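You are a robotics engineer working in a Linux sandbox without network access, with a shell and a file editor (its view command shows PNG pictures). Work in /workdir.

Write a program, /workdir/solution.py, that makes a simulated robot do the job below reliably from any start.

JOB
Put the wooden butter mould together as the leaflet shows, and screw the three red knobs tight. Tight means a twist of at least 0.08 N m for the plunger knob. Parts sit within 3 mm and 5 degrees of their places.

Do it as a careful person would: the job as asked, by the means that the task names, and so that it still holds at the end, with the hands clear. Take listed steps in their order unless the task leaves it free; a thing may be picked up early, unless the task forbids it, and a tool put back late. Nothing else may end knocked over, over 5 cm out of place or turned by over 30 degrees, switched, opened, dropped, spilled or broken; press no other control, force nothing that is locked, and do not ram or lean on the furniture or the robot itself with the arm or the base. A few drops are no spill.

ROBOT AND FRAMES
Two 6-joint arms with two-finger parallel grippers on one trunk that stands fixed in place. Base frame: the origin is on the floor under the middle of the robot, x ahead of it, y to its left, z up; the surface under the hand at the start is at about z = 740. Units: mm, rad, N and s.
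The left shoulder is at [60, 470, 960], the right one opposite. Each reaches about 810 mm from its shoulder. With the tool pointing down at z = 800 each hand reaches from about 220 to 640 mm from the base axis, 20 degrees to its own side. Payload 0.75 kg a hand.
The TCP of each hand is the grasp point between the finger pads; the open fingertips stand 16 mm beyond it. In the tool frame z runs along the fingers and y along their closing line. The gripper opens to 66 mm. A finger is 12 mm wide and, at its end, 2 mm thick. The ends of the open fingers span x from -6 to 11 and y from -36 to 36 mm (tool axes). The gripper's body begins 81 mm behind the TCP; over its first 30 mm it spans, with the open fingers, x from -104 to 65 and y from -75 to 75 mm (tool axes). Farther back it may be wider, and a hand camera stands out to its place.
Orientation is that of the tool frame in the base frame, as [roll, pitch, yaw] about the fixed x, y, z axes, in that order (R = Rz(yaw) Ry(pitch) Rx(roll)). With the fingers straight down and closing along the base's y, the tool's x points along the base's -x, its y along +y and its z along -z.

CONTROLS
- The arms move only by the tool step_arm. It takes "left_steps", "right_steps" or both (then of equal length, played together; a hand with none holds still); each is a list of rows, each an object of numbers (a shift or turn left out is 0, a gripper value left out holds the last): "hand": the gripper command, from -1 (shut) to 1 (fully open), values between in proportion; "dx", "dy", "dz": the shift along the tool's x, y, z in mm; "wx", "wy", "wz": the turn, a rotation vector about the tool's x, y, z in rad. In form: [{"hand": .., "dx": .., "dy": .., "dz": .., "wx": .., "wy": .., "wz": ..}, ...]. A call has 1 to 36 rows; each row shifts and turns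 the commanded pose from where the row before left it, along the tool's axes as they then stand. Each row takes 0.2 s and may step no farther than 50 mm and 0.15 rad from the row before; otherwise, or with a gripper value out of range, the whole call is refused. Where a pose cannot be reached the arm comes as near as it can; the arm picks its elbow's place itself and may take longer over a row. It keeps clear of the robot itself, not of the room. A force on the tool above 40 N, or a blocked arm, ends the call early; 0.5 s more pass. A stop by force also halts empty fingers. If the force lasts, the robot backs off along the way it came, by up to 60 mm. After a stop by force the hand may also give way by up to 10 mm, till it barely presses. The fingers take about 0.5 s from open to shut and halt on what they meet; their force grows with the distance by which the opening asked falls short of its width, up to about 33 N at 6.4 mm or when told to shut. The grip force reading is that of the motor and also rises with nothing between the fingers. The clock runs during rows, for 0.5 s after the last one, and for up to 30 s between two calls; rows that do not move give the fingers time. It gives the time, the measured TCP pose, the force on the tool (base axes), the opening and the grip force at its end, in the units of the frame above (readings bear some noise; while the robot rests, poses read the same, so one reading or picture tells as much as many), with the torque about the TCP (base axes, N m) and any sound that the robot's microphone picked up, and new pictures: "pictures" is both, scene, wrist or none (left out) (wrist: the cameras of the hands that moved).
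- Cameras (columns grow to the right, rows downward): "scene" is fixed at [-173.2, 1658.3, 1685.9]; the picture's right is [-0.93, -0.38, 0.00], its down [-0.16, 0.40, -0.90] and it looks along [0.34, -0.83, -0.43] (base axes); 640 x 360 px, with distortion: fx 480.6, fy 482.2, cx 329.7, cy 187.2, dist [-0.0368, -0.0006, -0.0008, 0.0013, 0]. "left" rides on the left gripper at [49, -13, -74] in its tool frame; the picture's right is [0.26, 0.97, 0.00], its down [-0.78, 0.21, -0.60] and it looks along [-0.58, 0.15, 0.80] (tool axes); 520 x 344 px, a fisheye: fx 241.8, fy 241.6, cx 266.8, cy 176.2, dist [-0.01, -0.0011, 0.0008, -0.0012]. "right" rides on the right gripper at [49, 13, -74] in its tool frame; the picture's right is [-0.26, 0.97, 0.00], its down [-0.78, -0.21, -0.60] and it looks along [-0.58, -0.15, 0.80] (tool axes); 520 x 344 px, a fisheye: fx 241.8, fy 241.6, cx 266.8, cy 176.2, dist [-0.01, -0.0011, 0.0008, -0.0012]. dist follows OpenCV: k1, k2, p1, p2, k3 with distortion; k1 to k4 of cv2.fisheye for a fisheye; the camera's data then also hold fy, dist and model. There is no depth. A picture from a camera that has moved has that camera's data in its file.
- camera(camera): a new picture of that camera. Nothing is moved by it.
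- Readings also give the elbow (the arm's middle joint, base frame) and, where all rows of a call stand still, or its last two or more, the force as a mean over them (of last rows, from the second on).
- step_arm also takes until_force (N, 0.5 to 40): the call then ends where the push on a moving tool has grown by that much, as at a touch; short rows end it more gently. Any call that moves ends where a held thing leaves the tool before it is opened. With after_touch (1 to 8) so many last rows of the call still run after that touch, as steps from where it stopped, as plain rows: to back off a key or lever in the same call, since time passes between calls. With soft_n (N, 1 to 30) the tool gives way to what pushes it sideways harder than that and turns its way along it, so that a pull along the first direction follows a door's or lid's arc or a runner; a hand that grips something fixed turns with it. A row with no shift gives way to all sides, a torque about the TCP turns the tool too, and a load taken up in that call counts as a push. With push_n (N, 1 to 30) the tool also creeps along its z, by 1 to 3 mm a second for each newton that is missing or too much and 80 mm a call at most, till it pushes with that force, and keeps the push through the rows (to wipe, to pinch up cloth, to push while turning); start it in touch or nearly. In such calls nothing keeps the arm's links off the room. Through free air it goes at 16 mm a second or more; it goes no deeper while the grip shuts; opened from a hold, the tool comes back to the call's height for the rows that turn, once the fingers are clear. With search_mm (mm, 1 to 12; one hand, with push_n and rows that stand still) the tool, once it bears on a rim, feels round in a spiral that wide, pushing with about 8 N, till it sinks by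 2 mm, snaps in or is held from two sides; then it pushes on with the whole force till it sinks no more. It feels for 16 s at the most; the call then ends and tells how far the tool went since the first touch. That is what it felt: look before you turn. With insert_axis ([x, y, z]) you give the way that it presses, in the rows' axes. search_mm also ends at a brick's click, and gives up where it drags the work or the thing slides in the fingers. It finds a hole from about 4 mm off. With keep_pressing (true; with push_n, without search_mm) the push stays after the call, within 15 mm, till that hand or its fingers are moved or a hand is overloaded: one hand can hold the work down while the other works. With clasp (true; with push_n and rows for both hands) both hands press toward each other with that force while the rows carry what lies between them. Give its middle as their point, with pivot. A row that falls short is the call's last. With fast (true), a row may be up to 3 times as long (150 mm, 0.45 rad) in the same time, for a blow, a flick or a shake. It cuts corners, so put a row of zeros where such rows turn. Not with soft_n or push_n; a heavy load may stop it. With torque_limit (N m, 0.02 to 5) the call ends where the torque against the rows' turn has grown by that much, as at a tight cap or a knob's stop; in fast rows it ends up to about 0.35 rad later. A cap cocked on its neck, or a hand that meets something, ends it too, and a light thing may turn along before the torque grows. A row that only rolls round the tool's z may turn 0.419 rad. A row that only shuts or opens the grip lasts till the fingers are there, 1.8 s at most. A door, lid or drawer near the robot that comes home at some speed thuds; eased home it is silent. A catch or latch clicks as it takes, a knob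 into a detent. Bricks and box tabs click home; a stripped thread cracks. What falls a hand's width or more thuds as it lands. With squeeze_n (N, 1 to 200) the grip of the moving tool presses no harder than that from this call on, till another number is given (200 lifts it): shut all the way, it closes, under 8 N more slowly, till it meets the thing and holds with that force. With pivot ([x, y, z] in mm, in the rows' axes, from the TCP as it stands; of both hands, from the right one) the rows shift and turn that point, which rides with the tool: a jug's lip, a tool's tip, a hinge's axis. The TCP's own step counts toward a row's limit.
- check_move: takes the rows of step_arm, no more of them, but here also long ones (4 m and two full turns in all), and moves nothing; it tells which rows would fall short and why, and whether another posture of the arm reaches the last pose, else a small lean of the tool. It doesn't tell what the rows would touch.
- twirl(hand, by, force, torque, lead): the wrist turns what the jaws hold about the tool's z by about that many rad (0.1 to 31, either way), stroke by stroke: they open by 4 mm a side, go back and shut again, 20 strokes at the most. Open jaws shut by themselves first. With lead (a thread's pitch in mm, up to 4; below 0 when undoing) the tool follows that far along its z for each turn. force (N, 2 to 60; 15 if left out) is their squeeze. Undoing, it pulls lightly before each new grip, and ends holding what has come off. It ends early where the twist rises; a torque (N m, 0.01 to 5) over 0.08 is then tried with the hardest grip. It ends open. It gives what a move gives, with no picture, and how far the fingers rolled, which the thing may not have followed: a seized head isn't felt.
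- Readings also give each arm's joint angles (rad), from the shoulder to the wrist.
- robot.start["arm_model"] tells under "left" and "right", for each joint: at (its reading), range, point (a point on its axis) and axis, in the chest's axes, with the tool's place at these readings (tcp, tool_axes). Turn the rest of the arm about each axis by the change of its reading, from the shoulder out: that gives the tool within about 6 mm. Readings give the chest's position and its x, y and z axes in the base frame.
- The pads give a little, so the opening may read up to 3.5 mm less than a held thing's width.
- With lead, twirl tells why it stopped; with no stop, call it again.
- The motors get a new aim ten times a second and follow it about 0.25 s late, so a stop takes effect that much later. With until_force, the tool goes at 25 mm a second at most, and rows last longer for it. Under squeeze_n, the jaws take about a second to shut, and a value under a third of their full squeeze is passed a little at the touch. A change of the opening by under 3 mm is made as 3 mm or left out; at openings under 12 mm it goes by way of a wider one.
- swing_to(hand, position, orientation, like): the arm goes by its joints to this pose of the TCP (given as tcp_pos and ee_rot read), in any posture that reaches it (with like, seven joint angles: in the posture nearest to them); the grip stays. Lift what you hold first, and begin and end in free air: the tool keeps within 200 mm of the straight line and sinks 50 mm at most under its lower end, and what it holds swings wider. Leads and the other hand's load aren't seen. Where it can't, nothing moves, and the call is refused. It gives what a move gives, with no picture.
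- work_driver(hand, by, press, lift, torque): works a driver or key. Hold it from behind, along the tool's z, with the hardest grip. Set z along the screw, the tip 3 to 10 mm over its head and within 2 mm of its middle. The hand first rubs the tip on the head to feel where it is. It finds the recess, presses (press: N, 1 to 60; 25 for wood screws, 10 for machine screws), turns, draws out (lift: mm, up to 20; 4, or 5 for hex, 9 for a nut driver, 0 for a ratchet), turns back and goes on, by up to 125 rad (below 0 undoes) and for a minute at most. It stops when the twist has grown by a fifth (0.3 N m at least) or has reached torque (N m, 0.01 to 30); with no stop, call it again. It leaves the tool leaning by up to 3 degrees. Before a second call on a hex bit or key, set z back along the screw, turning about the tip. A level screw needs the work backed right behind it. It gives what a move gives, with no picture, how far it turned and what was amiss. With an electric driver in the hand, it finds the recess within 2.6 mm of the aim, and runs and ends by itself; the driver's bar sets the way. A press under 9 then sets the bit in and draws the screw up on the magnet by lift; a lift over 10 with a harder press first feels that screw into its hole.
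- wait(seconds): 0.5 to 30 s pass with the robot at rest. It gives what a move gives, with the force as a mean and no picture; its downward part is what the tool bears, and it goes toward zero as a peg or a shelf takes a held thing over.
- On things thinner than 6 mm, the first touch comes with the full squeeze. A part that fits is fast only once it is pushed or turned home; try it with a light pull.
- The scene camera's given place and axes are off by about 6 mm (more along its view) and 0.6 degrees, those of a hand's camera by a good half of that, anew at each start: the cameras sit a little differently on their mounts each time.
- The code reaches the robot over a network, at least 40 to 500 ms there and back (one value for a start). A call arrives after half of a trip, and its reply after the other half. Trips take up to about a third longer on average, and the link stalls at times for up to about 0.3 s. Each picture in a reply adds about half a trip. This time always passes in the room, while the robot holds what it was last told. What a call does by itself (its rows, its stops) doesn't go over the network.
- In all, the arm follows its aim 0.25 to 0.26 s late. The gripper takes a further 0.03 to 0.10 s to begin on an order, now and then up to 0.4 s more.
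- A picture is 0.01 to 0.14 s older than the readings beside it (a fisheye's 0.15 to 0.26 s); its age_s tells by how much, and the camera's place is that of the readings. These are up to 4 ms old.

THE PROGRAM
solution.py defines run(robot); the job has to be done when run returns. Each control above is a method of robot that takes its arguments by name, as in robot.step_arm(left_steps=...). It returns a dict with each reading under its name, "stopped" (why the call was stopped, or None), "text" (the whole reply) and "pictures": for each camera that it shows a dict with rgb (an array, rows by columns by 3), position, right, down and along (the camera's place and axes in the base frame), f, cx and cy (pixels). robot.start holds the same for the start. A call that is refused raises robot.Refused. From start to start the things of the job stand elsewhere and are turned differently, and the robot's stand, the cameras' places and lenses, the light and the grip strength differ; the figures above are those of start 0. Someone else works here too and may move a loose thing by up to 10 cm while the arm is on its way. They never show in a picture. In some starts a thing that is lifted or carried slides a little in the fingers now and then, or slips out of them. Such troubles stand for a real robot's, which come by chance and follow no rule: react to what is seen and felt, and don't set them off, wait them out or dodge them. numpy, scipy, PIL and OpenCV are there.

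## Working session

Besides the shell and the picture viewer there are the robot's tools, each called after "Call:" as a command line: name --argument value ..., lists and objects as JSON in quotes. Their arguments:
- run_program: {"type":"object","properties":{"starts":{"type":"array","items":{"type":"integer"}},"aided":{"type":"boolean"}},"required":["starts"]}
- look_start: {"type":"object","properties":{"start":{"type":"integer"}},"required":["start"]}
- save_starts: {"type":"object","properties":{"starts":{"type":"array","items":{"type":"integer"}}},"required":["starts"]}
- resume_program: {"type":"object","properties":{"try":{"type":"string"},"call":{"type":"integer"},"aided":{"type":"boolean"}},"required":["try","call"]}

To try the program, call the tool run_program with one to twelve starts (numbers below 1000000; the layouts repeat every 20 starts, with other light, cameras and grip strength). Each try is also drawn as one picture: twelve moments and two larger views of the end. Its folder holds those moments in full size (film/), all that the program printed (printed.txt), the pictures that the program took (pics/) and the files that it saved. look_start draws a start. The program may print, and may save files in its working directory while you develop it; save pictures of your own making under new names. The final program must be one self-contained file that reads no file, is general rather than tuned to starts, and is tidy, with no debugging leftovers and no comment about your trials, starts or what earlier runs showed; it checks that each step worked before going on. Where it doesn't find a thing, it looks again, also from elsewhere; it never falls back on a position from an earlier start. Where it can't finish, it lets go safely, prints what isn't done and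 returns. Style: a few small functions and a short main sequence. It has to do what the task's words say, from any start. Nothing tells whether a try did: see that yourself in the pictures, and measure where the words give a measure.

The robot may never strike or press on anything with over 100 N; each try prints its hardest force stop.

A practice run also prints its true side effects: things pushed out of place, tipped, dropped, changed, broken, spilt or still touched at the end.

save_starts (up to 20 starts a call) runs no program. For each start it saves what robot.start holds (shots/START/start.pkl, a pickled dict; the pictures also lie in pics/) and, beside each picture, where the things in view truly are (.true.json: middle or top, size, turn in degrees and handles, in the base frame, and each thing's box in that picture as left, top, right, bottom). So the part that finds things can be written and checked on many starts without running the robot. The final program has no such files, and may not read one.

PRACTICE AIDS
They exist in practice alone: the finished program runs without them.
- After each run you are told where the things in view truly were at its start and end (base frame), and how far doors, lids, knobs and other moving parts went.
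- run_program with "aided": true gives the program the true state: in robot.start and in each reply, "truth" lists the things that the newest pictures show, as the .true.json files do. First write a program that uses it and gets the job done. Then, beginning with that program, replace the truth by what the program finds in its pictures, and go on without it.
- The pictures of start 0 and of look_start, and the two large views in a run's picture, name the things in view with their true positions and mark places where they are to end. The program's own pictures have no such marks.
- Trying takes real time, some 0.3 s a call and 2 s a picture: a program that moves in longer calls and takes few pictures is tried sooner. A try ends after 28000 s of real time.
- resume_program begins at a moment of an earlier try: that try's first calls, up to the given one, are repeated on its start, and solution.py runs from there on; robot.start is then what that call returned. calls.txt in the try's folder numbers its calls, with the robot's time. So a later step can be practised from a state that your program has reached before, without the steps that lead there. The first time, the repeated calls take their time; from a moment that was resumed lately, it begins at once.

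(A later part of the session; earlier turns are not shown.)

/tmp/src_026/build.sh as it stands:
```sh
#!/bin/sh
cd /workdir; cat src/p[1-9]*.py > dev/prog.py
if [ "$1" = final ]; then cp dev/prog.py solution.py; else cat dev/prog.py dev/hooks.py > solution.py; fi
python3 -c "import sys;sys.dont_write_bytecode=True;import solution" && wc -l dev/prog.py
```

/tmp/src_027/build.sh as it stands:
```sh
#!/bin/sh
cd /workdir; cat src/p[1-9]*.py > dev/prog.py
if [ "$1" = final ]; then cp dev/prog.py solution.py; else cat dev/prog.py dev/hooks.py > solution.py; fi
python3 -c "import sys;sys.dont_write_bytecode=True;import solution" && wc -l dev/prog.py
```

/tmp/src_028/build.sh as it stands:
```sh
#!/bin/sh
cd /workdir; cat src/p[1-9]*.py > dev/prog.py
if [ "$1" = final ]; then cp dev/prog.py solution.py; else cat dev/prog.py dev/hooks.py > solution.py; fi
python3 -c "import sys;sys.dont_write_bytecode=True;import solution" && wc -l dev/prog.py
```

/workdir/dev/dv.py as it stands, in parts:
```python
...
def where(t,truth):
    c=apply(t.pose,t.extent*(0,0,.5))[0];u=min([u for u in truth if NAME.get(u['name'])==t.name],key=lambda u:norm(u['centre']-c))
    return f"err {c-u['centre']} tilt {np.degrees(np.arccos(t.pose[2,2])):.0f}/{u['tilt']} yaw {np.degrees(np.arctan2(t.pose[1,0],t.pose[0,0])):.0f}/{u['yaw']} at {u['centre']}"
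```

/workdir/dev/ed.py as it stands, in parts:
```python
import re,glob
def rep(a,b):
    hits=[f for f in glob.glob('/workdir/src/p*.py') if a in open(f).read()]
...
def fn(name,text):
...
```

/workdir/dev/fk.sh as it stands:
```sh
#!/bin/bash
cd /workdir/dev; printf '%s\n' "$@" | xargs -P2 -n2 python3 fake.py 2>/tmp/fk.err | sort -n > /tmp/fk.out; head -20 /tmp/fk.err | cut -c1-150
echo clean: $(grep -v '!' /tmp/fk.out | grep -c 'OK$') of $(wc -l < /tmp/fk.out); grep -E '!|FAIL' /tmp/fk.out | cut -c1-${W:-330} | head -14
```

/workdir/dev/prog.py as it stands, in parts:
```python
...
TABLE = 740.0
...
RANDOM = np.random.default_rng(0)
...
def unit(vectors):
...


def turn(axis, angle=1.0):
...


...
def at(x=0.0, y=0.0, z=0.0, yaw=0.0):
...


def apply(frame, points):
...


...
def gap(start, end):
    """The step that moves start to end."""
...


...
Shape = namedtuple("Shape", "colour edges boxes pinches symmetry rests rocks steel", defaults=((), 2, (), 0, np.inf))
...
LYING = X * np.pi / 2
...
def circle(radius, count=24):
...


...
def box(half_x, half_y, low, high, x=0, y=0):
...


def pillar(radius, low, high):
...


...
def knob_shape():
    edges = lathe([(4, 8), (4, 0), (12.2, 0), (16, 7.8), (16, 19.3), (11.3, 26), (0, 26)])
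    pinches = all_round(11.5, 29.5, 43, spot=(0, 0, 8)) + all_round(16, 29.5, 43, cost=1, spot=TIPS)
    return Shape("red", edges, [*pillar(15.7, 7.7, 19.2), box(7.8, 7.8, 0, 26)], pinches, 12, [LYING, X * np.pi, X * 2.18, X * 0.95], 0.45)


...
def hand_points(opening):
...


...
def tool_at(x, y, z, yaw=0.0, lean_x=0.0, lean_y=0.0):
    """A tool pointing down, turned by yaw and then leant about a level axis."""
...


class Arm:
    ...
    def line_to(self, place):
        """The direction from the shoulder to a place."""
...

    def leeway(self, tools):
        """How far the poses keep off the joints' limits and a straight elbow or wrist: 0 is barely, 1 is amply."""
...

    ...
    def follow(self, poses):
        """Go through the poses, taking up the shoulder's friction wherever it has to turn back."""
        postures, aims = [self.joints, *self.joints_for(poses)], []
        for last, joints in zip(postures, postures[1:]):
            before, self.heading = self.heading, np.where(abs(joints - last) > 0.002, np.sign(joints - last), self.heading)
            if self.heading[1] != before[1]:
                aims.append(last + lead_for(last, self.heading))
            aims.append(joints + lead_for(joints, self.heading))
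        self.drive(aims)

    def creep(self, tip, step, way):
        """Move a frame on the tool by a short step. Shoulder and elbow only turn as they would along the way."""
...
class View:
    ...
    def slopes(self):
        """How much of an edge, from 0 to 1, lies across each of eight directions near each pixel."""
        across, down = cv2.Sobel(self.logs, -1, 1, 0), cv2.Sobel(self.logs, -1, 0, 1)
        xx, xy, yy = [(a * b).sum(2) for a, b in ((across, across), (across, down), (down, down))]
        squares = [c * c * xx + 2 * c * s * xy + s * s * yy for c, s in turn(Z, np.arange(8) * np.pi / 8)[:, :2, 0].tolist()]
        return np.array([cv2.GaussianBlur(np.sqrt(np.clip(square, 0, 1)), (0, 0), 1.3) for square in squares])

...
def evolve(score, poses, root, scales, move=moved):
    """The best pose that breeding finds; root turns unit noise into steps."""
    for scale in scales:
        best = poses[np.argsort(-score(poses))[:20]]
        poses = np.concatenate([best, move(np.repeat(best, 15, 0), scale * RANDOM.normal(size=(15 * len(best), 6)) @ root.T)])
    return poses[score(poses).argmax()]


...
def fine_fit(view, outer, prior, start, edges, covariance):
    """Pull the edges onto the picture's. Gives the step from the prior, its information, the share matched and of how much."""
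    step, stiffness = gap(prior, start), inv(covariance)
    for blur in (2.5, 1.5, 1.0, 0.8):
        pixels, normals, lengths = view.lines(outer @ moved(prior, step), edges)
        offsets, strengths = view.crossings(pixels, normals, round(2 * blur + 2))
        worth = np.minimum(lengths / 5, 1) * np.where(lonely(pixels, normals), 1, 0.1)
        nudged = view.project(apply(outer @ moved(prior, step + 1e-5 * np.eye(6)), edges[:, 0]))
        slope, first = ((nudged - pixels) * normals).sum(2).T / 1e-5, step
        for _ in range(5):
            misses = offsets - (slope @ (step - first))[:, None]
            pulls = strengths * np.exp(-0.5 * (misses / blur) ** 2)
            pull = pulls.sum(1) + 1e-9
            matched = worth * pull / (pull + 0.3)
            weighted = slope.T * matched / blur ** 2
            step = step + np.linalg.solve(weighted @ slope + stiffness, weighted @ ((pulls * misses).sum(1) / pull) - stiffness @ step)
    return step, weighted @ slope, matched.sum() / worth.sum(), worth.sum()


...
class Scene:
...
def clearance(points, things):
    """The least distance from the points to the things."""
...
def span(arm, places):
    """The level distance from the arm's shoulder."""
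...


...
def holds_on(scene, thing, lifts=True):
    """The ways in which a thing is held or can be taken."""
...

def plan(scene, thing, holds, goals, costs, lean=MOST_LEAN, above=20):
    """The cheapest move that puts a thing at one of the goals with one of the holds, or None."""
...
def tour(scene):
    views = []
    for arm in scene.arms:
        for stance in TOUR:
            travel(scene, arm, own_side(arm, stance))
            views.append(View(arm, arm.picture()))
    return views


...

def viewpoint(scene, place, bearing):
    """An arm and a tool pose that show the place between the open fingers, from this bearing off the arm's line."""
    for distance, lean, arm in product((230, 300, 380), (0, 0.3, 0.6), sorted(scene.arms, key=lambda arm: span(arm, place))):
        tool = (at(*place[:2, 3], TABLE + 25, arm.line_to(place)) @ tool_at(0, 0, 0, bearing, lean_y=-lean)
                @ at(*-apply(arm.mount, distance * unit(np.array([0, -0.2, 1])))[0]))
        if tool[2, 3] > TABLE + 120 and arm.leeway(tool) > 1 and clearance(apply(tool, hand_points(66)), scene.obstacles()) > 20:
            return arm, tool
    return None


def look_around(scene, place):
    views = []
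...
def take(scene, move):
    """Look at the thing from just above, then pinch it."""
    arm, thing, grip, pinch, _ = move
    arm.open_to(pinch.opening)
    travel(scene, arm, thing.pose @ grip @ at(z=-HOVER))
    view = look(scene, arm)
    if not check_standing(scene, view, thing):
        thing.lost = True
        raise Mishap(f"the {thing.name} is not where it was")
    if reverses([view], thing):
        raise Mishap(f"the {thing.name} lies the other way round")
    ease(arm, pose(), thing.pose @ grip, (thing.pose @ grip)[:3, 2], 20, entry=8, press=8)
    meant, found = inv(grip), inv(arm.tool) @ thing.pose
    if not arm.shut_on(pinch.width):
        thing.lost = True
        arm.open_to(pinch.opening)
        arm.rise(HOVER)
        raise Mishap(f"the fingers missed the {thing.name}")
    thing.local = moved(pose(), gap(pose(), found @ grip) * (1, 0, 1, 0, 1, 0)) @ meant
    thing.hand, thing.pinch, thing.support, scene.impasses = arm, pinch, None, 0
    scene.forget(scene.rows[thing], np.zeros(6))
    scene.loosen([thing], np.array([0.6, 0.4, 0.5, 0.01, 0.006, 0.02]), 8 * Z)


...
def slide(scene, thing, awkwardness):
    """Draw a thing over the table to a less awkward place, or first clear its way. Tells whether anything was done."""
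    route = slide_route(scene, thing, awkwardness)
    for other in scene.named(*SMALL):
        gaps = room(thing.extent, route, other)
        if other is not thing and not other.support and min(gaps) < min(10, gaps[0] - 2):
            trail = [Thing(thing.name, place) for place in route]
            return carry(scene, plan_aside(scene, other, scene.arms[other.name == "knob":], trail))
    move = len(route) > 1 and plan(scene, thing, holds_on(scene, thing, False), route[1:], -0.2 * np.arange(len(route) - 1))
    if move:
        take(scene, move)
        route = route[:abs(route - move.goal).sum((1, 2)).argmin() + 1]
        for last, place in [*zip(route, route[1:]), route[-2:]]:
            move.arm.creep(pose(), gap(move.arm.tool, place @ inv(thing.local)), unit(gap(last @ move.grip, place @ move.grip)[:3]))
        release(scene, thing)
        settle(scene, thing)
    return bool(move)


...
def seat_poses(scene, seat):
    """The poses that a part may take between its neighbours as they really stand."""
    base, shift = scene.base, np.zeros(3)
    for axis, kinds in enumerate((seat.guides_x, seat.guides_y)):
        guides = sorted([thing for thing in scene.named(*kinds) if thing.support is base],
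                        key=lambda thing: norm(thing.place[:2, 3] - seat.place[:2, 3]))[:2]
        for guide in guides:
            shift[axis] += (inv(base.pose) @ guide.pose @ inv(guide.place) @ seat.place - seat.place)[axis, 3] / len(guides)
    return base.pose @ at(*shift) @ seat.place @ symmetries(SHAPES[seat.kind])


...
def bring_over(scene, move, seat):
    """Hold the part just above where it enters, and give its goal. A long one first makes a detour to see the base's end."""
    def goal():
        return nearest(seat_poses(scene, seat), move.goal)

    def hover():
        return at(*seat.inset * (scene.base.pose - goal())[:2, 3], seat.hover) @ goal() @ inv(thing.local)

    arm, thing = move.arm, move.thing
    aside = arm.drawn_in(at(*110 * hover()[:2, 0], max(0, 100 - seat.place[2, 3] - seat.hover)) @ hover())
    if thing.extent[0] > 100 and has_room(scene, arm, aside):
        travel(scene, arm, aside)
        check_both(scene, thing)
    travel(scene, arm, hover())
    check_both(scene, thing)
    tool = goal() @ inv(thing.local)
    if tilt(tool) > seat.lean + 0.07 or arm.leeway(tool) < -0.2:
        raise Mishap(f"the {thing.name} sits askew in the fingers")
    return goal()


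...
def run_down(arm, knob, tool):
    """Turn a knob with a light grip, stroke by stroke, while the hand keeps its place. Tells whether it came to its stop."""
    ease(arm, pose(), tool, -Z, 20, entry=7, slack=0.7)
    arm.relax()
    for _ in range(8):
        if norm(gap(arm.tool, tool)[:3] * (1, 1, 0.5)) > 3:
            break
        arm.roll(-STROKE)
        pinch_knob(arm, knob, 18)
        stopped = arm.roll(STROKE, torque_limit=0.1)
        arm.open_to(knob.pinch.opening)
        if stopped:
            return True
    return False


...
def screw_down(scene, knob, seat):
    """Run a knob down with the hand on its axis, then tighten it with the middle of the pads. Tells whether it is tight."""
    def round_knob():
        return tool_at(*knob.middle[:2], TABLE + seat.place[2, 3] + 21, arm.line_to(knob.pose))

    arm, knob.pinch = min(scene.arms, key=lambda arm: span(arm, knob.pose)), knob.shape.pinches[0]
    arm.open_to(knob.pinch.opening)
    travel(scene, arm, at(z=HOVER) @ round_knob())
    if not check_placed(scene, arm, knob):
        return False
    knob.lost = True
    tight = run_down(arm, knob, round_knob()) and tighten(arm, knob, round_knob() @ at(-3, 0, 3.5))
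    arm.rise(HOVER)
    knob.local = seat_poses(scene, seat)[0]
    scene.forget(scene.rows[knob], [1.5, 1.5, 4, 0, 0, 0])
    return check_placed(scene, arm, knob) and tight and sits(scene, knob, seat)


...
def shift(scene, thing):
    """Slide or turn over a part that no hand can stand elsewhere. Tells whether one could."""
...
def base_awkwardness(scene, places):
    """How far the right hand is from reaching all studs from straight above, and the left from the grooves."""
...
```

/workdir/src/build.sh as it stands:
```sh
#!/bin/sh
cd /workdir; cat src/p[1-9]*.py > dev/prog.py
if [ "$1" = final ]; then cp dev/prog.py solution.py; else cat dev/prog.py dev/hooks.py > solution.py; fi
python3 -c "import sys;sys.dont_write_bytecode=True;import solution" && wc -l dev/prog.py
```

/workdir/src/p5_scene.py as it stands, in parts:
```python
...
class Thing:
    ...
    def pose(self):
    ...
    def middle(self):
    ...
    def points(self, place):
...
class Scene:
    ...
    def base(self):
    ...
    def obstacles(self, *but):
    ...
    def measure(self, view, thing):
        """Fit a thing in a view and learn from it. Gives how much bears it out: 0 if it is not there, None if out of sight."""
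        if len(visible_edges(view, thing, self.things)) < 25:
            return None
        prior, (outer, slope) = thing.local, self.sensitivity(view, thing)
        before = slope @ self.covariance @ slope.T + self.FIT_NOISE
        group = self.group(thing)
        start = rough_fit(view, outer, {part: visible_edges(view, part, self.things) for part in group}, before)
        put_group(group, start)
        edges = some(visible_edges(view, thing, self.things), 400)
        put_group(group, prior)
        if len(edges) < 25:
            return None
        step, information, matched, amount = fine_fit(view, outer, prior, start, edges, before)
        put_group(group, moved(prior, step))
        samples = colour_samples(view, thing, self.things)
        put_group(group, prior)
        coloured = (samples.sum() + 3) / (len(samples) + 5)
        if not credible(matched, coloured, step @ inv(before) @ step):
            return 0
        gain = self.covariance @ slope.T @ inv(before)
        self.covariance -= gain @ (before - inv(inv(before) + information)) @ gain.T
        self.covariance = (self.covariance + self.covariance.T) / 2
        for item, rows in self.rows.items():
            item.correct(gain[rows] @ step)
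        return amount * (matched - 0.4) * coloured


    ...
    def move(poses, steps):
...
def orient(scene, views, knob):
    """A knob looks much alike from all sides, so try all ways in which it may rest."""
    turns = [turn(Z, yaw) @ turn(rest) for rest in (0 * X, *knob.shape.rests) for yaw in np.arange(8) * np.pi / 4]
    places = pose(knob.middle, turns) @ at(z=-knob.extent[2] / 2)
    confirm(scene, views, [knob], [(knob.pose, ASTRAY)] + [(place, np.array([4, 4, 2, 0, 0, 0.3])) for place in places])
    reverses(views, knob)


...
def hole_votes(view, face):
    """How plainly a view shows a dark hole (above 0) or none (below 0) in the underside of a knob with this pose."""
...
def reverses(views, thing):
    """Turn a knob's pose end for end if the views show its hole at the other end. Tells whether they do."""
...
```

```bash
cd /workdir/src; PYTHONPATH=../dev python3 - <<'E'
from ed import *
rep('''    return Shape("red", edges, [*pillar(15.7, 7.7, 19.2), box(7.8, 7.8, 0, 26)], pinches, 12, [LYING, X * np.pi, X * 2.18, X * 0.95], 0.45)''',
'''    boxes = [*pillar(15.7, 7.7, 19.2), box(7.8, 7.8, 0, 26)]
    return Shape("red", edges, boxes, pinches, 12, [LYING, X * np.pi, X * 2.18, X * 0.95], 0.45)''')
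rep('''            before, self.heading = self.heading, np.where(abs(joints - last) > 0.002, np.sign(joints - last), self.heading)
''','''            before = self.heading
            self.heading = np.where(abs(joints - last) > 0.002, np.sign(joints - last), before)
''')
rep('''        squares = [c * c * xx + 2 * c * s * xy + s * s * yy for c, s in turn(Z, np.arange(8) * np.pi / 8)[:, :2, 0].tolist()]
''','''        squares = [c * c * xx + 2 * c * s * xy + s * s * yy for c, s, _ in circle(1, 16)[:8].tolist()]
''')
rep('''        poses = np.concatenate([best, move(np.repeat(best, 15, 0), scale * RANDOM.normal(size=(15 * len(best), 6)) @ root.T)])
''','''        steps = scale * RANDOM.normal(size=(15 * len(best), 6)) @ root.T
        poses = np.concatenate([best, move(np.repeat(best, 15, 0), steps)])
''')
rep('''"""Pull the edges onto the picture's. Gives the step from the prior, its information, the share matched and of how much."""''',
'''"""Pull the edges onto the picture's.

    Gives the step from the prior, its information, the share of the edges that is matched, and their amount.
    """''')
rep('''            step = step + np.linalg.solve(weighted @ slope + stiffness, weighted @ ((pulls * misses).sum(1) / pull) - stiffness @ step)
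''','''            force = weighted @ ((pulls * misses).sum(1) / pull) - stiffness @ step
            step = step + np.linalg.solve(weighted @ slope + stiffness, force)
''')
rep('''Gives how much bears it out: 0 if it is not there, None if out of sight."""''','''Gives how much bears it out: 0 if absent, None if out of sight."""''')
fn('reverses','''def reverses(views, knob):
    """Turn a knob's pose end for end if the views show its hole at the other end. Tells whether they do."""
    other = knob.pose @ pose(knob.extent * Z, turn(X, np.pi))
    if wrong := sum(hole_votes(view, other) - hole_votes(view, knob.pose) for view in views) > 0:
        knob.local = other
    return wrong
''')
rep('''    if reverses([view], thing):''','''    if thing.name == "knob" and reverses([view], thing):''')
fn('viewpoint','''def viewpoint(scene, place, bearing):
    """An arm and a tool pose that show the place between the open fingers, from this bearing off the arm's line."""
    arms = sorted(scene.arms, key=lambda arm: span(arm, place))
    for distance, lean, arm in product((230, 300, 380), (0, 0.3, 0.6), arms):
        tool = (at(*place[:2, 3], TABLE + 25, arm.line_to(place)) @ tool_at(0, 0, 0, bearing, lean_y=-lean)
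                @ at(*-apply(arm.mount, distance * unit(np.array([0, -0.2, 1])))[0]))
        if (tool[2, 3] > TABLE + 120 and arm.leeway(tool) > 1
                and clearance(apply(tool, hand_points(66)), scene.obstacles()) > 20):
            return arm, tool
    return None
''')
rep('''    views = []
    for arm, tool in filter(None, [viewpoint(scene, place, bearing + RANDOM.uniform(-0.15, 0.15)) for bearing in (-1.8, 0, 1.8)]):
''','''    views, bearings = [], RANDOM.uniform(-0.15, 0.15, 3) + (-1.8, 0, 1.8)
    for arm, tool in filter(None, [viewpoint(scene, place, bearing) for bearing in bearings]):
''')
rep('''    move = len(route) > 1 and plan(scene, thing, holds_on(scene, thing, False), route[1:], -0.2 * np.arange(len(route) - 1))
    if move:
''','''    costs = -0.2 * np.arange(len(route) - 1)
    if move := len(route) > 1 and plan(scene, thing, holds_on(scene, thing, False), route[1:], costs):
''')
rep('''            move.arm.creep(pose(), gap(move.arm.tool, place @ inv(thing.local)), unit(gap(last @ move.grip, place @ move.grip)[:3]))
''','''            way = unit(gap(last @ move.grip, place @ move.grip)[:3])
            move.arm.creep(pose(), gap(move.arm.tool, place @ inv(thing.local)), way)
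''')
rep('''            shift[axis] += (inv(base.pose) @ guide.pose @ inv(guide.place) @ seat.place - seat.place)[axis, 3] / len(guides)
''','''            beside = inv(base.pose) @ guide.pose @ inv(guide.place) @ seat.place
            shift[axis] += (beside - seat.place)[axis, 3] / len(guides)
''')
rep('''and give its goal. A long one first makes a detour to see the base's end."""''','''and give its goal. A long one first goes by the base's end to see it."""''')
rep('''"""Turn a knob with a light grip, stroke by stroke, while the hand keeps its place. Tells whether it came to its stop."""''',
    '''"""Turn a knob lightly, stroke by stroke, while the hand keeps its place. Tells whether it came to its stop."""''')
rep('''"""Run a knob down with the hand on its axis, then tighten it with the middle of the pads. Tells whether it is tight."""''',
    '''"""Run a knob down with the hand on its axis, then tighten it with the pads' middle. Tells whether it is tight."""''')
E
./build.sh; awk 'length>120{print FILENAME":"FNR": "length": "$0}' p*.py | cut -c1-200; cd ../dev; ./fk.sh 0 1 2 3 2>&1 | head -3 | cut -c1-200
```

```text
1777 dev/prog.py
p4_vision.py:28: 122:         return points[..., :2] * scale[..., None] * (self.lens["f"], self.lens["fy"]) + (self.lens["cx"], self.lens["cy"])
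p6_plan.py:65: 121:     if clearance(points, [thing]) < 1 or (space := clearance(points, scene.obstacles(thing))) < 3 - 1.3 * scene.impasses:
p7_act.py:26: 122:     """The corners of the lowest way from above the hand to above the goal that clears all that may stand on the table."""
p7_act.py:115: 121:     """Measure a thing anew, along with all that stands with it. Tells whether it, or much of what it bears, was seen."""
p7_act.py:144: 121:     Close to the entry, so far short of the goal, it only goes on while a thing of this size is within slack of the line.
p8_job.py:63: 121:     """Hold the part just above where it enters, and give its goal. A long one first goes by the base's end to see it."""
p8_job.py:244: 122:     return base_awkwardness(scene, scene.base.pose) < 20 or not slide(scene, scene.base, partial(base_awkwardness, scene))
clean: 4 of 4
```

```bash
cd /workdir/src; PYTHONPATH=../dev python3 - <<'E'
from ed import *
rep('''        return points[..., :2] * scale[..., None] * (self.lens["f"], self.lens["fy"]) + (self.lens["cx"], self.lens["cy"])
''','''        focus, centre = (self.lens["f"], self.lens["fy"]), (self.lens["cx"], self.lens["cy"])
        return points[..., :2] * scale[..., None] * focus + centre
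''')
rep('''    if clearance(points, [thing]) < 1 or (space := clearance(points, scene.obstacles(thing))) < 3 - 1.3 * scene.impasses:
''','''    space = clearance(points, scene.obstacles(thing))
    if space < 3 - 1.3 * scene.impasses or clearance(points, [thing]) < 1:
''')
rep('that clears all that may stand on the table."""','that clears all on the table."""')
rep('Measure a thing anew, along with all that stands with it. Tells whether it, or much of what it bears, was seen.','Measure a thing anew, with all that stands with it. Tells whether it, or much of what it bears, was seen.')
rep('Close to the entry, so far short of the goal, it only goes on while','Near the entry, so far short of the goal, it only goes on while')
rep("A long one first goes by the base's end to see it.","A long one first goes to see the base's end.")
rep('''    return base_awkwardness(scene, scene.base.pose) < 20 or not slide(scene, scene.base, partial(base_awkwardness, scene))
''','''    awkwardness = partial(base_awkwardness, scene)
    return awkwardness(scene.base.pose) < 20 or not slide(scene, scene.base, awkwardness)
''')
E
./build.sh; cp -r /workdir/src /tmp/src_030
```

```text
1780 dev/prog.py
```

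Call:
run_program --starts '[24,21,25,26,28,34,35,36,38,39,903,911]' --aided true

```text
start 24: the program ran to its end; ended at 1221 s after 749 calls; force stops 0; side effects: none; picture: runs/030_start24/film.png
truly, at the start (base frame, mm): mould base middle [404.0, 17.0, 751.0], turned -15.0 degrees; mould side middle [450.0, 398.0, 776.0], turned -90.0 degrees; mould side middle [492.0, 398.0, 776.0], turned -90.0 degrees; mould divider middle [329.0, -217.0, 772.0], turned -86.0 degrees; mould divider middle [373.0, -214.0, 772.0], turned -86.0 degrees; mould end middle [417.0, -211.0, 788.0], turned -86.0 degrees; mould end middle [461.0, -208.0, 788.0], turned -86.0 degrees; butter plunger middle [595.0, 565.0, 785.0], turned -72.0 degrees; butter plunger middle [645.0, -24.0, 785.0], turned -17.0 degrees; butter plunger middle [760.0, 430.0, 785.0], turned 135.0 degrees; mould yoke middle [480.0, 205.0, 746.0], turned 10.0 degrees; plunger knob middle [552.0, -355.0, 753.0], turned -15.0 degrees; plunger knob middle [656.0, -321.0, 753.0], turned 113.0 degrees; plunger knob middle [565.0, -162.0, 753.0], turned 39.0 degrees; short draining rack middle [395.0, -213.0, 750.0], turned -86.0 degrees
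truly, at the end (base frame, mm): mould base middle [288.0, -2.0, 751.0], turned -17.0 degrees; mould side middle [376.0, 126.0, 768.0], turned 0.0 degrees; mould side middle [492.0, 398.0, 776.0], turned -90.0 degrees; mould divider middle [329.0, -217.0, 772.0], turned -86.0 degrees; mould divider middle [373.0, -214.0, 772.0], turned -86.0 degrees; mould end middle [417.0, -211.0, 788.0], turned -86.0 degrees; mould end middle [461.0, -208.0, 788.0], turned -86.0 degrees; butter plunger middle [595.0, 565.0, 785.0], turned -72.0 degrees; butter plunger middle [645.0, -24.0, 785.0], turned -17.0 degrees; butter plunger middle [760.0, 430.0, 785.0], turned 135.0 degrees; mould yoke middle [480.0, 205.0, 746.0], turned 10.0 degrees; plunger knob middle [552.0, -355.0, 753.0], turned -15.0 degrees; plunger knob middle [656.0, -321.0, 753.0], turned 113.0 degrees; plunger knob middle [565.0, -162.0, 753.0], turned 39.0 degrees; long draining rack middle [471.0, 398.0, 750.0], turned -90.0 degrees; short draining rack middle [395.0, -213.0, 750.0], turned -86.0 degrees

start 21: the program ran to its end; ended at 1797 s after 1154 calls; force stops 0; side effects: none; picture: runs/030_start21/film.png
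truly, at the start (base frame, mm): mould base middle [404.0, 88.0, 751.0], turned -24.0 degrees; mould side middle [425.0, 371.0, 776.0], turned -117.0 degrees; mould side middle [462.0, 352.0, 776.0], turned -117.0 degrees; mould divider middle [457.0, -169.0, 772.0], turned -89.0 degrees; mould divider middle [501.0, -169.0, 772.0], turned -89.0 degrees; mould end middle [545.0, -168.0, 788.0], turned -89.0 degrees; mould end middle [589.0, -168.0, 788.0], turned -89.0 degrees; butter plunger middle [691.0, 351.0, 785.0], turned 68.0 degrees; butter plunger middle [722.0, 510.0, 785.0], turned 131.0 degrees; butter plunger middle [652.0, 225.0, 785.0], turned -8.0 degrees; mould yoke middle [631.0, 36.0, 746.0], turned -73.0 degrees; plunger knob middle [358.0, -231.0, 753.0], turned 153.0 degrees; plunger knob middle [636.0, -361.0, 753.0], turned 78.0 degrees; plunger knob middle [717.0, -157.0, 753.0], turned 147.0 degrees; short draining rack middle [523.0, -168.0, 750.0], turned -89.0 degrees; long draining rack middle [444.0, 361.0, 750.0], turned -117.0 degrees
truly, at the end (base frame, mm): mould base middle [334.0, -22.0, 751.0], turned -1.0 degrees; mould side middle [335.0, 10.0, 784.0], turned 179.0 degrees; mould side middle [334.0, -53.0, 784.0], turned -1.0 degrees; mould divider middle [366.0, -22.0, 787.0], turned -91.0 degrees; mould divider middle [303.0, -21.0, 787.0], turned -91.0 degrees; mould end middle [428.0, -23.0, 803.0], turned 89.0 degrees; mould end middle [242.0, -20.0, 803.0], turned -91.0 degrees; butter plunger middle [272.0, -20.0, 808.0], turned 90.0 degrees; butter plunger middle [335.0, -22.0, 808.0], turned 87.0 degrees; butter plunger middle [397.0, -22.0, 808.0], turned 1.0 degrees; mould yoke middle [335.0, -21.0, 832.0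], turned -1.0 degrees; plunger knob middle [397.0, -22.0, 855.0], turned -148.0 degrees; plunger knob middle [272.0, -20.0, 855.0], turned 141.0 degrees; plunger knob middle [335.0, -22.0, 855.0], turned -111.0 degrees; long draining rack middle [443.0, 361.0, 750.0], turned -117.0 degrees

start 25: the program ran to its end; ended at 1609 s after 1168 calls; force stops 0; side effects: none; picture: runs/030_start25/film.png
truly, at the start (base frame, mm): mould base middle [446.0, 96.0, 751.0], turned 170.0 degrees; mould side middle [544.0, 376.0, 776.0], turned -91.0 degrees; mould side middle [586.0, 375.0, 776.0], turned -91.0 degrees; mould divider middle [435.0, -189.0, 772.0], turned -66.0 degrees; mould divider middle [475.0, -171.0, 772.0], turned -66.0 degrees; mould end middle [515.0, -153.0, 788.0], turned -66.0 degrees; mould end middle [555.0, -135.0, 788.0], turned -66.0 degrees; butter plunger middle [708.0, 459.0, 785.0], turned -14.0 degrees; butter plunger middle [351.0, 325.0, 785.0], turned 66.0 degrees; butter plunger middle [441.0, 241.0, 785.0], turned 79.0 degrees; mould yoke middle [655.0, -109.0, 746.0], turned -84.0 degrees; plunger knob middle [519.0, -333.0, 753.0], turned 67.0 degrees; plunger knob middle [582.0, -379.0, 753.0], turned 177.0 degrees; plunger knob middle [450.0, -293.0, 753.0], turned 106.0 degrees; short draining rack middle [495.0, -162.0, 750.0], turned -66.0 degrees; long draining rack middle [565.0, 375.0, 750.0], turned -91.0 degrees
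truly, at the end (base frame, mm): mould base middle [348.0, -34.0, 751.0], turned -167.0 degrees; mould side middle [354.0, -65.0, 784.0], turned -167.0 degrees; mould side middle [340.0, -3.0, 784.0], turned 13.0 degrees; mould divider middle [317.0, -41.0, 788.0], turned -77.0 degrees; mould divider middle [378.0, -27.0, 788.0], turned -77.0 degrees; mould end middle [257.0, -55.0, 803.0], turned -77.0 degrees; mould end middle [438.0, -13.0, 803.0], turned -77.0 degrees; butter plunger middle [347.0, -34.0, 808.0], turned -81.0 degrees; butter plunger middle [287.0, -48.0, 808.0], turned 102.0 degrees; butter plunger middle [408.0, -20.0, 808.0], turned 101.0 degrees; mould yoke middle [347.0, -34.0, 832.0], turned 13.0 degrees; plunger knob middle [408.0, -20.0, 855.0], turned 134.0 degrees; plunger knob middle [347.0, -34.0, 855.0], turned -147.0 degrees; plunger knob middle [287.0, -48.0, 855.0], turned 52.0 degrees; long draining rack middle [565.0, 375.0, 750.0], turned -91.0 degrees

start 26: the program ran to its end; ended at 1598 s after 1154 calls; force stops 0; side effects: none; picture: runs/030_start26/film.png
truly, at the start (base frame, mm): mould base middle [464.0, -67.0, 751.0], turned 8.0 degrees; mould side middle [392.0, 277.0, 776.0], turned -88.0 degrees; mould side middle [434.0, 279.0, 776.0], turned -88.0 degrees; mould divider middle [315.0, -267.0, 772.0], turned -78.0 degrees; mould divider middle [358.0, -258.0, 772.0], turned -78.0 degrees; mould end middle [402.0, -249.0, 788.0], turned -78.0 degrees; mould end middle [445.0, -240.0, 788.0], turned -78.0 degrees; butter plunger middle [611.0, 184.0, 785.0], turned 123.0 degrees; butter plunger middle [598.0, 496.0, 785.0], turned -150.0 degrees; butter plunger middle [507.0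, 120.0, 785.0], turned -130.0 degrees; mould yoke middle [654.0, -75.0, 746.0], turned 91.0 degrees; plunger knob middle [394.0, -475.0, 753.0], turned 177.0 degrees; plunger knob middle [573.0, -255.0, 753.0], turned -59.0 degrees; plunger knob middle [618.0, -387.0, 753.0], turned 56.0 degrees; short draining rack middle [380.0, -253.0, 750.0], turned -78.0 degrees; long draining rack middle [413.0, 278.0, 750.0], turned -88.0 degrees
truly, at the end (base frame, mm): mould base middle [337.0, -29.0, 751.0], turned 7.0 degrees; mould side middle [334.0, 2.0, 784.0], turned 7.0 degrees; mould side middle [342.0, -60.0, 784.0], turned -173.0 degrees; mould divider middle [369.0, -24.0, 787.0], turned -83.0 degrees; mould divider middle [307.0, -32.0, 787.0], turned -83.0 degrees; mould end middle [430.0, -17.0, 803.0], turned -83.0 degrees; mould end middle [245.0, -40.0, 803.0], turned -83.0 degrees; butter plunger middle [338.0, -29.0, 808.0], turned 95.0 degrees; butter plunger middle [399.0, -20.0, 808.0], turned -173.0 degrees; butter plunger middle [277.0, -35.0, 808.0], turned -83.0 degrees; mould yoke middle [338.0, -28.0, 832.0], turned 7.0 degrees; plunger knob middle [277.0, -35.0, 855.0], turned -139.0 degrees; plunger knob middle [399.0, -20.0, 855.0], turned 16.0 degrees; plunger knob middle [338.0, -29.0, 855.0], turned 95.0 degrees; long draining rack middle [413.0, 278.0, 750.0], turned -88.0 degrees; short draining rack middle [380.0, -253.0, 750.0], turned -78.0 degrees

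start 28: the program ran to its end; ended at 1802 s after 1272 calls; force stops 0; side effects: none; picture: runs/030_start28/film.png
truly, at the start (base frame, mm): mould base middle [406.0, 97.0, 751.0], turned 88.0 degrees; mould side middle [442.0, 446.0, 776.0], turned -87.0 degrees; mould side middle [484.0, 448.0, 776.0], turned -87.0 degrees; mould divider middle [479.0, -181.0, 772.0], turned -100.0 degrees; mould divider middle [523.0, -189.0, 772.0], turned -100.0 degrees; mould end middle [566.0, -196.0, 788.0], turned -100.0 degrees; mould end middle [610.0, -204.0, 788.0], turned -100.0 degrees; butter plunger middle [697.0, 385.0, 785.0], turned -13.0 degrees; butter plunger middle [280.0, 176.0, 785.0], turned -8.0 degrees; butter plunger middle [625.0, 272.0, 785.0], turned 68.0 degrees; mould yoke middle [521.0, 53.0, 746.0], turned -89.0 degrees; plunger knob middle [392.0, -112.0, 753.0], turned -27.0 degrees; plunger knob middle [553.0, -406.0, 753.0], turned -151.0 degrees; plunger knob middle [605.0, 10.0, 753.0], turned -40.0 degrees; short draining rack middle [545.0, -192.0, 750.0], turned -100.0 degrees
truly, at the end (base frame, mm): mould base middle [286.0, -28.0, 751.0], turned 87.0 degrees; mould side middle [317.0, -29.0, 784.0], turned -93.0 degrees; mould side middle [254.0, -25.0, 784.0], turned -93.0 degrees; mould divider middle [284.0, -58.0, 788.0], turned 177.0 degrees; mould divider middle [287.0, 5.0, 788.0], turned 177.0 degrees; mould end middle [281.0, -120.0, 803.0], turned 177.0 degrees; mould end middle [290.0, 66.0, 803.0], turned 177.0 degrees; butter plunger middle [286.0, -27.0, 808.0], turned -96.0 degrees; butter plunger middle [283.0, -90.0, 808.0], turned -3.0 degrees; butter plunger middle [289.0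, 35.0, 808.0], turned 177.0 degrees; mould yoke middle [286.0, -27.0, 832.0], turned -93.0 degrees; plunger knob middle [283.0, -90.0, 855.0], turned -56.0 degrees; plunger knob middle [289.0, 35.0, 855.0], turned -86.0 degrees; plunger knob middle [286.0, -27.0, 855.0], turned 5.0 degrees; long draining rack middle [463.0, 447.0, 750.0], turned -87.0 degrees

start 34: the program ran to its end; ended at 1892 s after 1325 calls; force stops 0; side effects: none; picture: runs/030_start34/film.png
truly, at the start (base frame, mm): mould base middle [415.0, 37.0, 751.0], turned 176.0 degrees; mould side middle [322.0, 399.0, 776.0], turned -79.0 degrees; mould side middle [363.0, 407.0, 776.0], turned -79.0 degrees; mould divider middle [383.0, -167.0, 772.0], turned -93.0 degrees; mould divider middle [427.0, -169.0, 772.0], turned -93.0 degrees; mould end middle [471.0, -172.0, 788.0], turned -93.0 degrees; mould end middle [515.0, -174.0, 788.0], turned -93.0 degrees; butter plunger middle [518.0, 604.0, 785.0], turned 174.0 degrees; butter plunger middle [651.0, 375.0, 785.0], turned 155.0 degrees; butter plunger middle [657.0, 142.0, 785.0], turned -124.0 degrees; mould yoke middle [356.0, 193.0, 746.0], turned -2.0 degrees; plunger knob middle [720.0, -223.0, 753.0], turned -90.0 degrees; plunger knob middle [590.0, -318.0, 753.0], turned 110.0 degrees; plunger knob middle [651.0, -145.0, 753.0], turned -133.0 degrees; short draining rack middle [449.0, -170.0, 750.0], turned -93.0 degrees; long draining rack middle [343.0, 403.0, 750.0], turned -79.0 degrees
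truly, at the end (base frame, mm): mould base middle [334.0, -12.0, 751.0], turned 176.0 degrees; mould side middle [336.0, 19.0, 784.0], turned -4.0 degrees; mould side middle [332.0, -44.0, 784.0], turned -4.0 degrees; mould divider middle [365.0, -15.0, 787.0], turned -94.0 degrees; mould divider middle [303.0, -10.0, 788.0], turned -94.0 degrees; mould end middle [427.0, -19.0, 803.0], turned -94.0 degrees; mould end middle [241.0, -6.0, 803.0], turned -94.0 degrees; butter plunger middle [396.0, -16.0, 808.0], turned -4.0 degrees; butter plunger middle [272.0, -8.0, 808.0], turned -4.0 degrees; butter plunger middle [334.0, -12.0, 808.0], turned 173.0 degrees; mould yoke middle [334.0, -13.0, 832.0], turned -4.0 degrees; plunger knob middle [334.0, -12.0, 855.0], turned -56.0 degrees; plunger knob middle [272.0, -8.0, 855.0], turned 164.0 degrees; plunger knob middle [396.0, -16.0, 855.0], turned -78.0 degrees; long draining rack middle [343.0, 403.0, 750.0], turned -79.0 degrees; short draining rack middle [448.0, -170.0, 750.0], turned -93.0 degrees

start 35: the program ran to its end; ended at 1831 s after 1411 calls; force stops 0; side effects: none; picture: runs/030_start35/film.png
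truly, at the start (base frame, mm): mould base middle [511.0, 38.0, 751.0], turned -90.0 degrees; mould side middle [367.0, 383.0, 776.0], turned -114.0 degrees; mould side middle [405.0, 366.0, 776.0], turned -114.0 degrees; mould divider middle [537.0, -226.0, 772.0], turned -79.0 degrees; mould divider middle [580.0, -218.0, 772.0], turned -79.0 degrees; mould end middle [623.0, -209.0, 788.0], turned -79.0 degrees; mould end middle [667.0, -201.0, 788.0], turned -79.0 degrees; butter plunger middle [595.0, 415.0, 785.0], turned 85.0 degrees; butter plunger middle [682.0, 371.0, 785.0], turned -40.0 degrees; butter plunger middle [331.0, 36.0, 785.0], turned -30.0 degrees; mould yoke middle [663.0, 82.0, 746.0], turned -98.0 degrees; plunger knob middle [394.0, -146.0, 753.0], turned -13.0 degrees; plunger knob middle [423.0, -229.0, 753.0], turned 97.0 degrees; plunger knob middle [364.0, -333.0, 753.0], turned -72.0 degrees; short draining rack middle [602.0, -214.0, 750.0], turned -79.0 degrees
truly, at the end (base frame, mm): mould base middle [280.0, -15.0, 751.0], turned -91.0 degrees; mould side middle [311.0, -15.0, 784.0], turned 89.0 degrees; mould side middle [249.0, -14.0, 784.0], turned 89.0 degrees; mould divider middle [279.0, -46.0, 787.0], turned 179.0 degrees; mould divider middle [280.0, 17.0, 788.0], turned 179.0 degrees; mould end middle [278.0, -108.0, 803.0], turned -1.0 degrees; mould end middle [281.0, 78.0, 803.0], turned -1.0 degrees; butter plunger middle [280.0, 47.0, 808.0], turned -2.0 degrees; butter plunger middle [280.0, -14.0, 808.0], turned -93.0 degrees; mould yoke middle [279.0, -14.0, 832.0], turned -91.0 degrees; plunger knob middle [280.0, -14.0, 855.0], turned 9.0 degrees; plunger knob middle [280.0, 47.0, 855.0], turned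 140.0 degrees; plunger knob middle [278.0, -77.0, 855.0], turned -46.0 degrees; long draining rack middle [386.0, 375.0, 750.0], turned -114.0 degrees

start 36: the program ran to its end; ended at 1570 s after 1152 calls; force stops 0; side effects: none; picture: runs/030_start36/film.png
truly, at the start (base frame, mm): mould base middle [516.0, 41.0, 751.0], turned -88.0 degrees; mould side middle [356.0, 356.0, 776.0], turned -67.0 degrees; mould side middle [395.0, 372.0, 776.0], turned -67.0 degrees; mould divider middle [420.0, -243.0, 772.0], turned -82.0 degrees; mould divider middle [464.0, -237.0, 772.0], turned -82.0 degrees; mould end middle [507.0, -231.0, 788.0], turned -82.0 degrees; mould end middle [551.0, -225.0, 788.0], turned -82.0 degrees; butter plunger middle [607.0, 346.0, 785.0], turned 158.0 degrees; butter plunger middle [597.0, 441.0, 785.0], turned 29.0 degrees; butter plunger middle [681.0, 249.0, 785.0], turned -81.0 degrees; mould yoke middle [639.0, 69.0, 746.0], turned -93.0 degrees; plunger knob middle [620.0, -271.0, 753.0], turned 11.0 degrees; plunger knob middle [329.0, 48.0, 753.0], turned -28.0 degrees; plunger knob middle [584.0, -393.0, 753.0], turned -1.0 degrees; long draining rack middle [376.0, 364.0, 750.0], turned -67.0 degrees; short draining rack middle [485.0, -234.0, 750.0], turned -82.0 degrees
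truly, at the end (base frame, mm): mould base middle [302.0, -21.0, 751.0], turned -87.0 degrees; mould side middle [333.0, -19.0, 784.0], turned -87.0 degrees; mould side middle [270.0, -22.0, 784.0], turned -87.0 degrees; mould divider middle [303.0, -52.0, 788.0], turned -177.0 degrees; mould divider middle [300.0, 11.0, 788.0], turned -177.0 degrees; mould end middle [306.0, -113.0, 803.0], turned -177.0 degrees; mould end middle [297.0, 73.0, 803.0], turned 3.0 degrees; butter plunger middle [298.0, 42.0, 808.0], turned 91.0 degrees; butter plunger middle [302.0, -20.0, 808.0], turned -90.0 degrees; mould yoke middle [301.0, -20.0, 832.0], turned -87.0 degrees; plunger knob middle [302.0, -20.0, 855.0], turned 37.0 degrees; plunger knob middle [305.0, -82.0, 855.0], turned 38.0 degrees; plunger knob middle [298.0, 42.0, 855.0], turned 47.0 degrees; long draining rack middle [376.0, 364.0, 750.0], turned -67.0 degrees; short draining rack middle [485.0, -234.0, 750.0], turned -82.0 degrees

start 38: the program ran to its end; ended at 1819 s after 1242 calls; force stops 0; side effects: none; picture: runs/030_start38/film.png
truly, at the start (base frame, mm): mould base middle [511.0, 47.0, 751.0], turned -91.0 degrees; mould side middle [503.0, 376.0, 776.0], turned -92.0 degrees; mould side middle [545.0, 375.0, 776.0], turned -92.0 degrees; mould divider middle [539.0, -187.0, 772.0], turned -99.0 degrees; mould divider middle [582.0, -194.0, 772.0], turned -99.0 degrees; mould end middle [626.0, -200.0, 788.0], turned -99.0 degrees; mould end middle [669.0, -207.0, 788.0], turned -99.0 degrees; butter plunger middle [622.0, 464.0, 785.0], turned 80.0 degrees; butter plunger middle [245.0, 135.0, 785.0], turned -69.0 degrees; butter plunger middle [332.0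, 65.0, 785.0], turned -55.0 degrees; mould yoke middle [659.0, 133.0, 746.0], turned -82.0 degrees; plunger knob middle [437.0, -451.0, 753.0], turned -74.0 degrees; plunger knob middle [322.0, -36.0, 753.0], turned -175.0 degrees; plunger knob middle [468.0, -188.0, 753.0], turned 110.0 degrees; short draining rack middle [604.0, -197.0, 750.0], turned -99.0 degrees
truly, at the end (base frame, mm): mould base middle [314.0, -33.0, 751.0], turned -90.0 degrees; mould side middle [282.0, -32.0, 784.0], turned -90.0 degrees; mould side middle [345.0, -33.0, 784.0], turned -90.0 degrees; mould divider middle [314.0, -1.0, 788.0], turned 180.0 degrees; mould divider middle [314.0, -64.0, 787.0], turned 180.0 degrees; mould end middle [314.0, 60.0, 803.0], turned 0.0 degrees; mould end middle [314.0, -126.0, 803.0], turned 180.0 degrees; butter plunger middle [314.0, -33.0, 808.0], turned -3.0 degrees; butter plunger middle [314.0, 30.0, 808.0], turned -90.0 degrees; mould yoke middle [314.0, -33.0, 832.0], turned -90.0 degrees; plunger knob middle [314.0, -95.0, 855.0], turned -11.0 degrees; plunger knob middle [314.0, 30.0, 855.0], turned -165.0 degrees; plunger knob middle [314.0, -33.0, 855.0], turned 169.0 degrees; long draining rack middle [523.0, 376.0, 750.0], turned -92.0 degrees

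start 39: the program ran to its end; ended at 2087 s after 1249 calls; force stops 0; side effects: none; picture: runs/030_start39/film.png
truly, at the start (base frame, mm): mould base middle [418.0, 61.0, 751.0], turned -4.0 degrees; mould side middle [358.0, 318.0, 776.0], turned -75.0 degrees; mould side middle [399.0, 329.0, 776.0], turned -75.0 degrees; mould divider middle [554.0, -194.0, 772.0], turned -90.0 degrees; mould divider middle [598.0, -193.0, 772.0], turned -90.0 degrees; mould end middle [642.0, -193.0, 788.0], turned -90.0 degrees; mould end middle [686.0, -193.0, 788.0], turned -90.0 degrees; butter plunger middle [639.0, 397.0, 785.0], turned -57.0 degrees; butter plunger middle [682.0, 551.0, 785.0], turned 166.0 degrees; butter plunger middle [668.0, 301.0, 785.0], turned -131.0 degrees; mould yoke middle [650.0, 113.0, 746.0], turned 108.0 degrees; plunger knob middle [450.0, -304.0, 753.0], turned 156.0 degrees; plunger knob middle [393.0, -74.0, 753.0], turned -63.0 degrees; plunger knob middle [318.0, -233.0, 753.0], turned -170.0 degrees; long draining rack middle [378.0, 324.0, 750.0], turned -75.0 degrees; short draining rack middle [620.0, -193.0, 750.0], turned -90.0 degrees
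truly, at the end (base frame, mm): mould base middle [336.0, -29.0, 751.0], turned -4.0 degrees; mould side middle [333.0, -59.0, 784.0], turned -4.0 degrees; mould side middle [338.0, 3.0, 784.0], turned -4.0 degrees; mould divider middle [304.0, -26.0, 788.0], turned -94.0 degrees; mould divider middle [367.0, -30.0, 787.0], turned 86.0 degrees; mould end middle [243.0, -22.0, 803.0], turned -94.0 degrees; mould end middle [429.0, -34.0, 803.0], turned -94.0 degrees; butter plunger middle [274.0, -23.0, 808.0], turned -4.0 degrees; butter plunger middle [397.0, -31.0, 808.0], turned 176.0 degrees; butter plunger middle [335.0, -28.0, 808.0], turned 174.0 degrees; mould yoke middle [335.0, -27.0, 832.0], turned 176.0 degrees; plunger knob middle [335.0, -28.0, 855.0], turned 162.0 degrees; plunger knob middle [274.0, -23.0, 855.0], turned -42.0 degrees; plunger knob middle [397.0, -31.0, 855.0], turned -163.0 degrees; long draining rack middle [378.0, 324.0, 750.0], turned -75.0 degrees

start 903: the program ran to its end; ended at 1727 s after 978 calls; force stops 0; side effects: none; picture: runs/030_start903/film.png
truly, at the start (base frame, mm): mould base middle [465.0, 175.0, 751.0], turned 29.0 degrees; mould side middle [481.0, 504.0, 776.0], turned -90.0 degrees; mould side middle [523.0, 504.0, 776.0], turned -90.0 degrees; mould divider middle [477.0, -98.0, 772.0], turned -76.0 degrees; mould divider middle [520.0, -87.0, 772.0], turned -76.0 degrees; mould end middle [562.0, -77.0, 788.0], turned -76.0 degrees; mould end middle [605.0, -66.0, 788.0], turned -76.0 degrees; butter plunger middle [751.0, 548.0, 785.0], turned 29.0 degrees; butter plunger middle [631.0, 593.0, 785.0], turned -83.0 degrees; butter plunger middle [286.0, 385.0, 785.0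], turned 136.0 degrees; mould yoke middle [670.0, 292.0, 746.0], turned -87.0 degrees; plunger knob middle [466.0, -262.0, 753.0], turned -127.0 degrees; plunger knob middle [621.0, -265.0, 753.0], turned -59.0 degrees; plunger knob middle [698.0, 120.0, 753.0], turned 101.0 degrees; short draining rack middle [541.0, -82.0, 750.0], turned -76.0 degrees; long draining rack middle [502.0, 504.0, 750.0], turned -90.0 degrees
truly, at the end (base frame, mm): mould base middle [296.0, -36.0, 751.0], turned 71.0 degrees; mould side middle [325.0, -46.0, 784.0], turned 71.0 degrees; mould side middle [266.0, -25.0, 784.0], turned 71.0 degrees; mould divider middle [286.0, -65.0, 787.0], turned -19.0 degrees; mould divider middle [538.0, -85.0, 766.0], turned -76.0 degrees; mould end middle [599.0, -69.0, 798.0], turned -76.0 degrees; mould end middle [615.0, -66.0, 788.0], turned -76.0 degrees; butter plunger middle [751.0, 548.0, 785.0], turned 29.0 degrees; butter plunger middle [631.0, 593.0, 785.0], turned -83.0 degrees; butter plunger middle [286.0, 385.0, 785.0], turned 136.0 degrees; mould yoke middle [670.0, 292.0, 746.0], turned -87.0 degrees; plunger knob middle [466.0, -262.0, 753.0], turned -127.0 degrees; long draining rack middle [501.0, 504.0, 750.0], turned -90.0 degrees

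start 911: the program ran to its end; ended at 1572 s after 994 calls; force stops 0; side effects: none; picture: runs/030_start911/film.png
truly, at the start (base frame, mm): mould base middle [399.0, -85.0, 751.0], turned -170.0 degrees; mould side middle [459.0, 260.0, 776.0], turned -90.0 degrees; mould side middle [501.0, 260.0, 776.0], turned -90.0 degrees; mould divider middle [484.0, -271.0, 772.0], turned -91.0 degrees; mould divider middle [528.0, -272.0, 772.0], turned -91.0 degrees; mould end middle [572.0, -273.0, 788.0], turned -91.0 degrees; mould end middle [616.0, -274.0, 788.0], turned -91.0 degrees; butter plunger middle [284.0, 70.0, 785.0], turned 1.0 degrees; butter plunger middle [612.0, 135.0, 785.0], turned -123.0 degrees; butter plunger middle [652.0, 303.0, 785.0], turned -55.0 degrees; mould yoke middle [602.0, -41.0, 746.0], turned -82.0 degrees; plunger knob middle [572.0, -408.0, 753.0], turned 166.0 degrees; plunger knob middle [369.0, -397.0, 753.0], turned -154.0 degrees; plunger knob middle [674.0, -294.0, 753.0], turned 128.0 degrees; long draining rack middle [480.0, 260.0, 750.0], turned -90.0 degrees; short draining rack middle [550.0, -272.0, 750.0], turned -91.0 degrees
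truly, at the end (base frame, mm): mould base middle [339.0, -31.0, 751.0], turned -174.0 degrees; mould side middle [335.0, 0.0, 784.0], turned 6.0 degrees; mould side middle [341.0, -62.0, 784.0], turned 6.0 degrees; mould divider middle [308.0, -35.0, 787.0], turned 95.0 degrees; mould divider middle [369.0, -28.0, 787.0], turned -85.0 degrees; mould end middle [437.0, -190.0, 746.0], turned -154.0 degrees; mould end middle [431.0, -22.0, 803.0], turned -85.0 degrees; butter plunger middle [284.0, 70.0, 785.0], turned 1.0 degrees; butter plunger middle [612.0, 135.0, 785.0], turned -123.0 degrees; butter plunger middle [652.0, 303.0, 785.0], turned -55.0 degrees; mould yoke middle [602.0, -41.0, 746.0], turned -82.0 degrees; plunger knob middle [572.0, -408.0, 753.0], turned 166.0 degrees; plunger knob middle [369.0, -397.0, 753.0], turned -154.0 degrees; plunger knob middle [674.0, -294.0, 753.0], turned 128.0 degrees; long draining rack middle [480.0, 260.0, 750.0], turned -90.0 degrees
```

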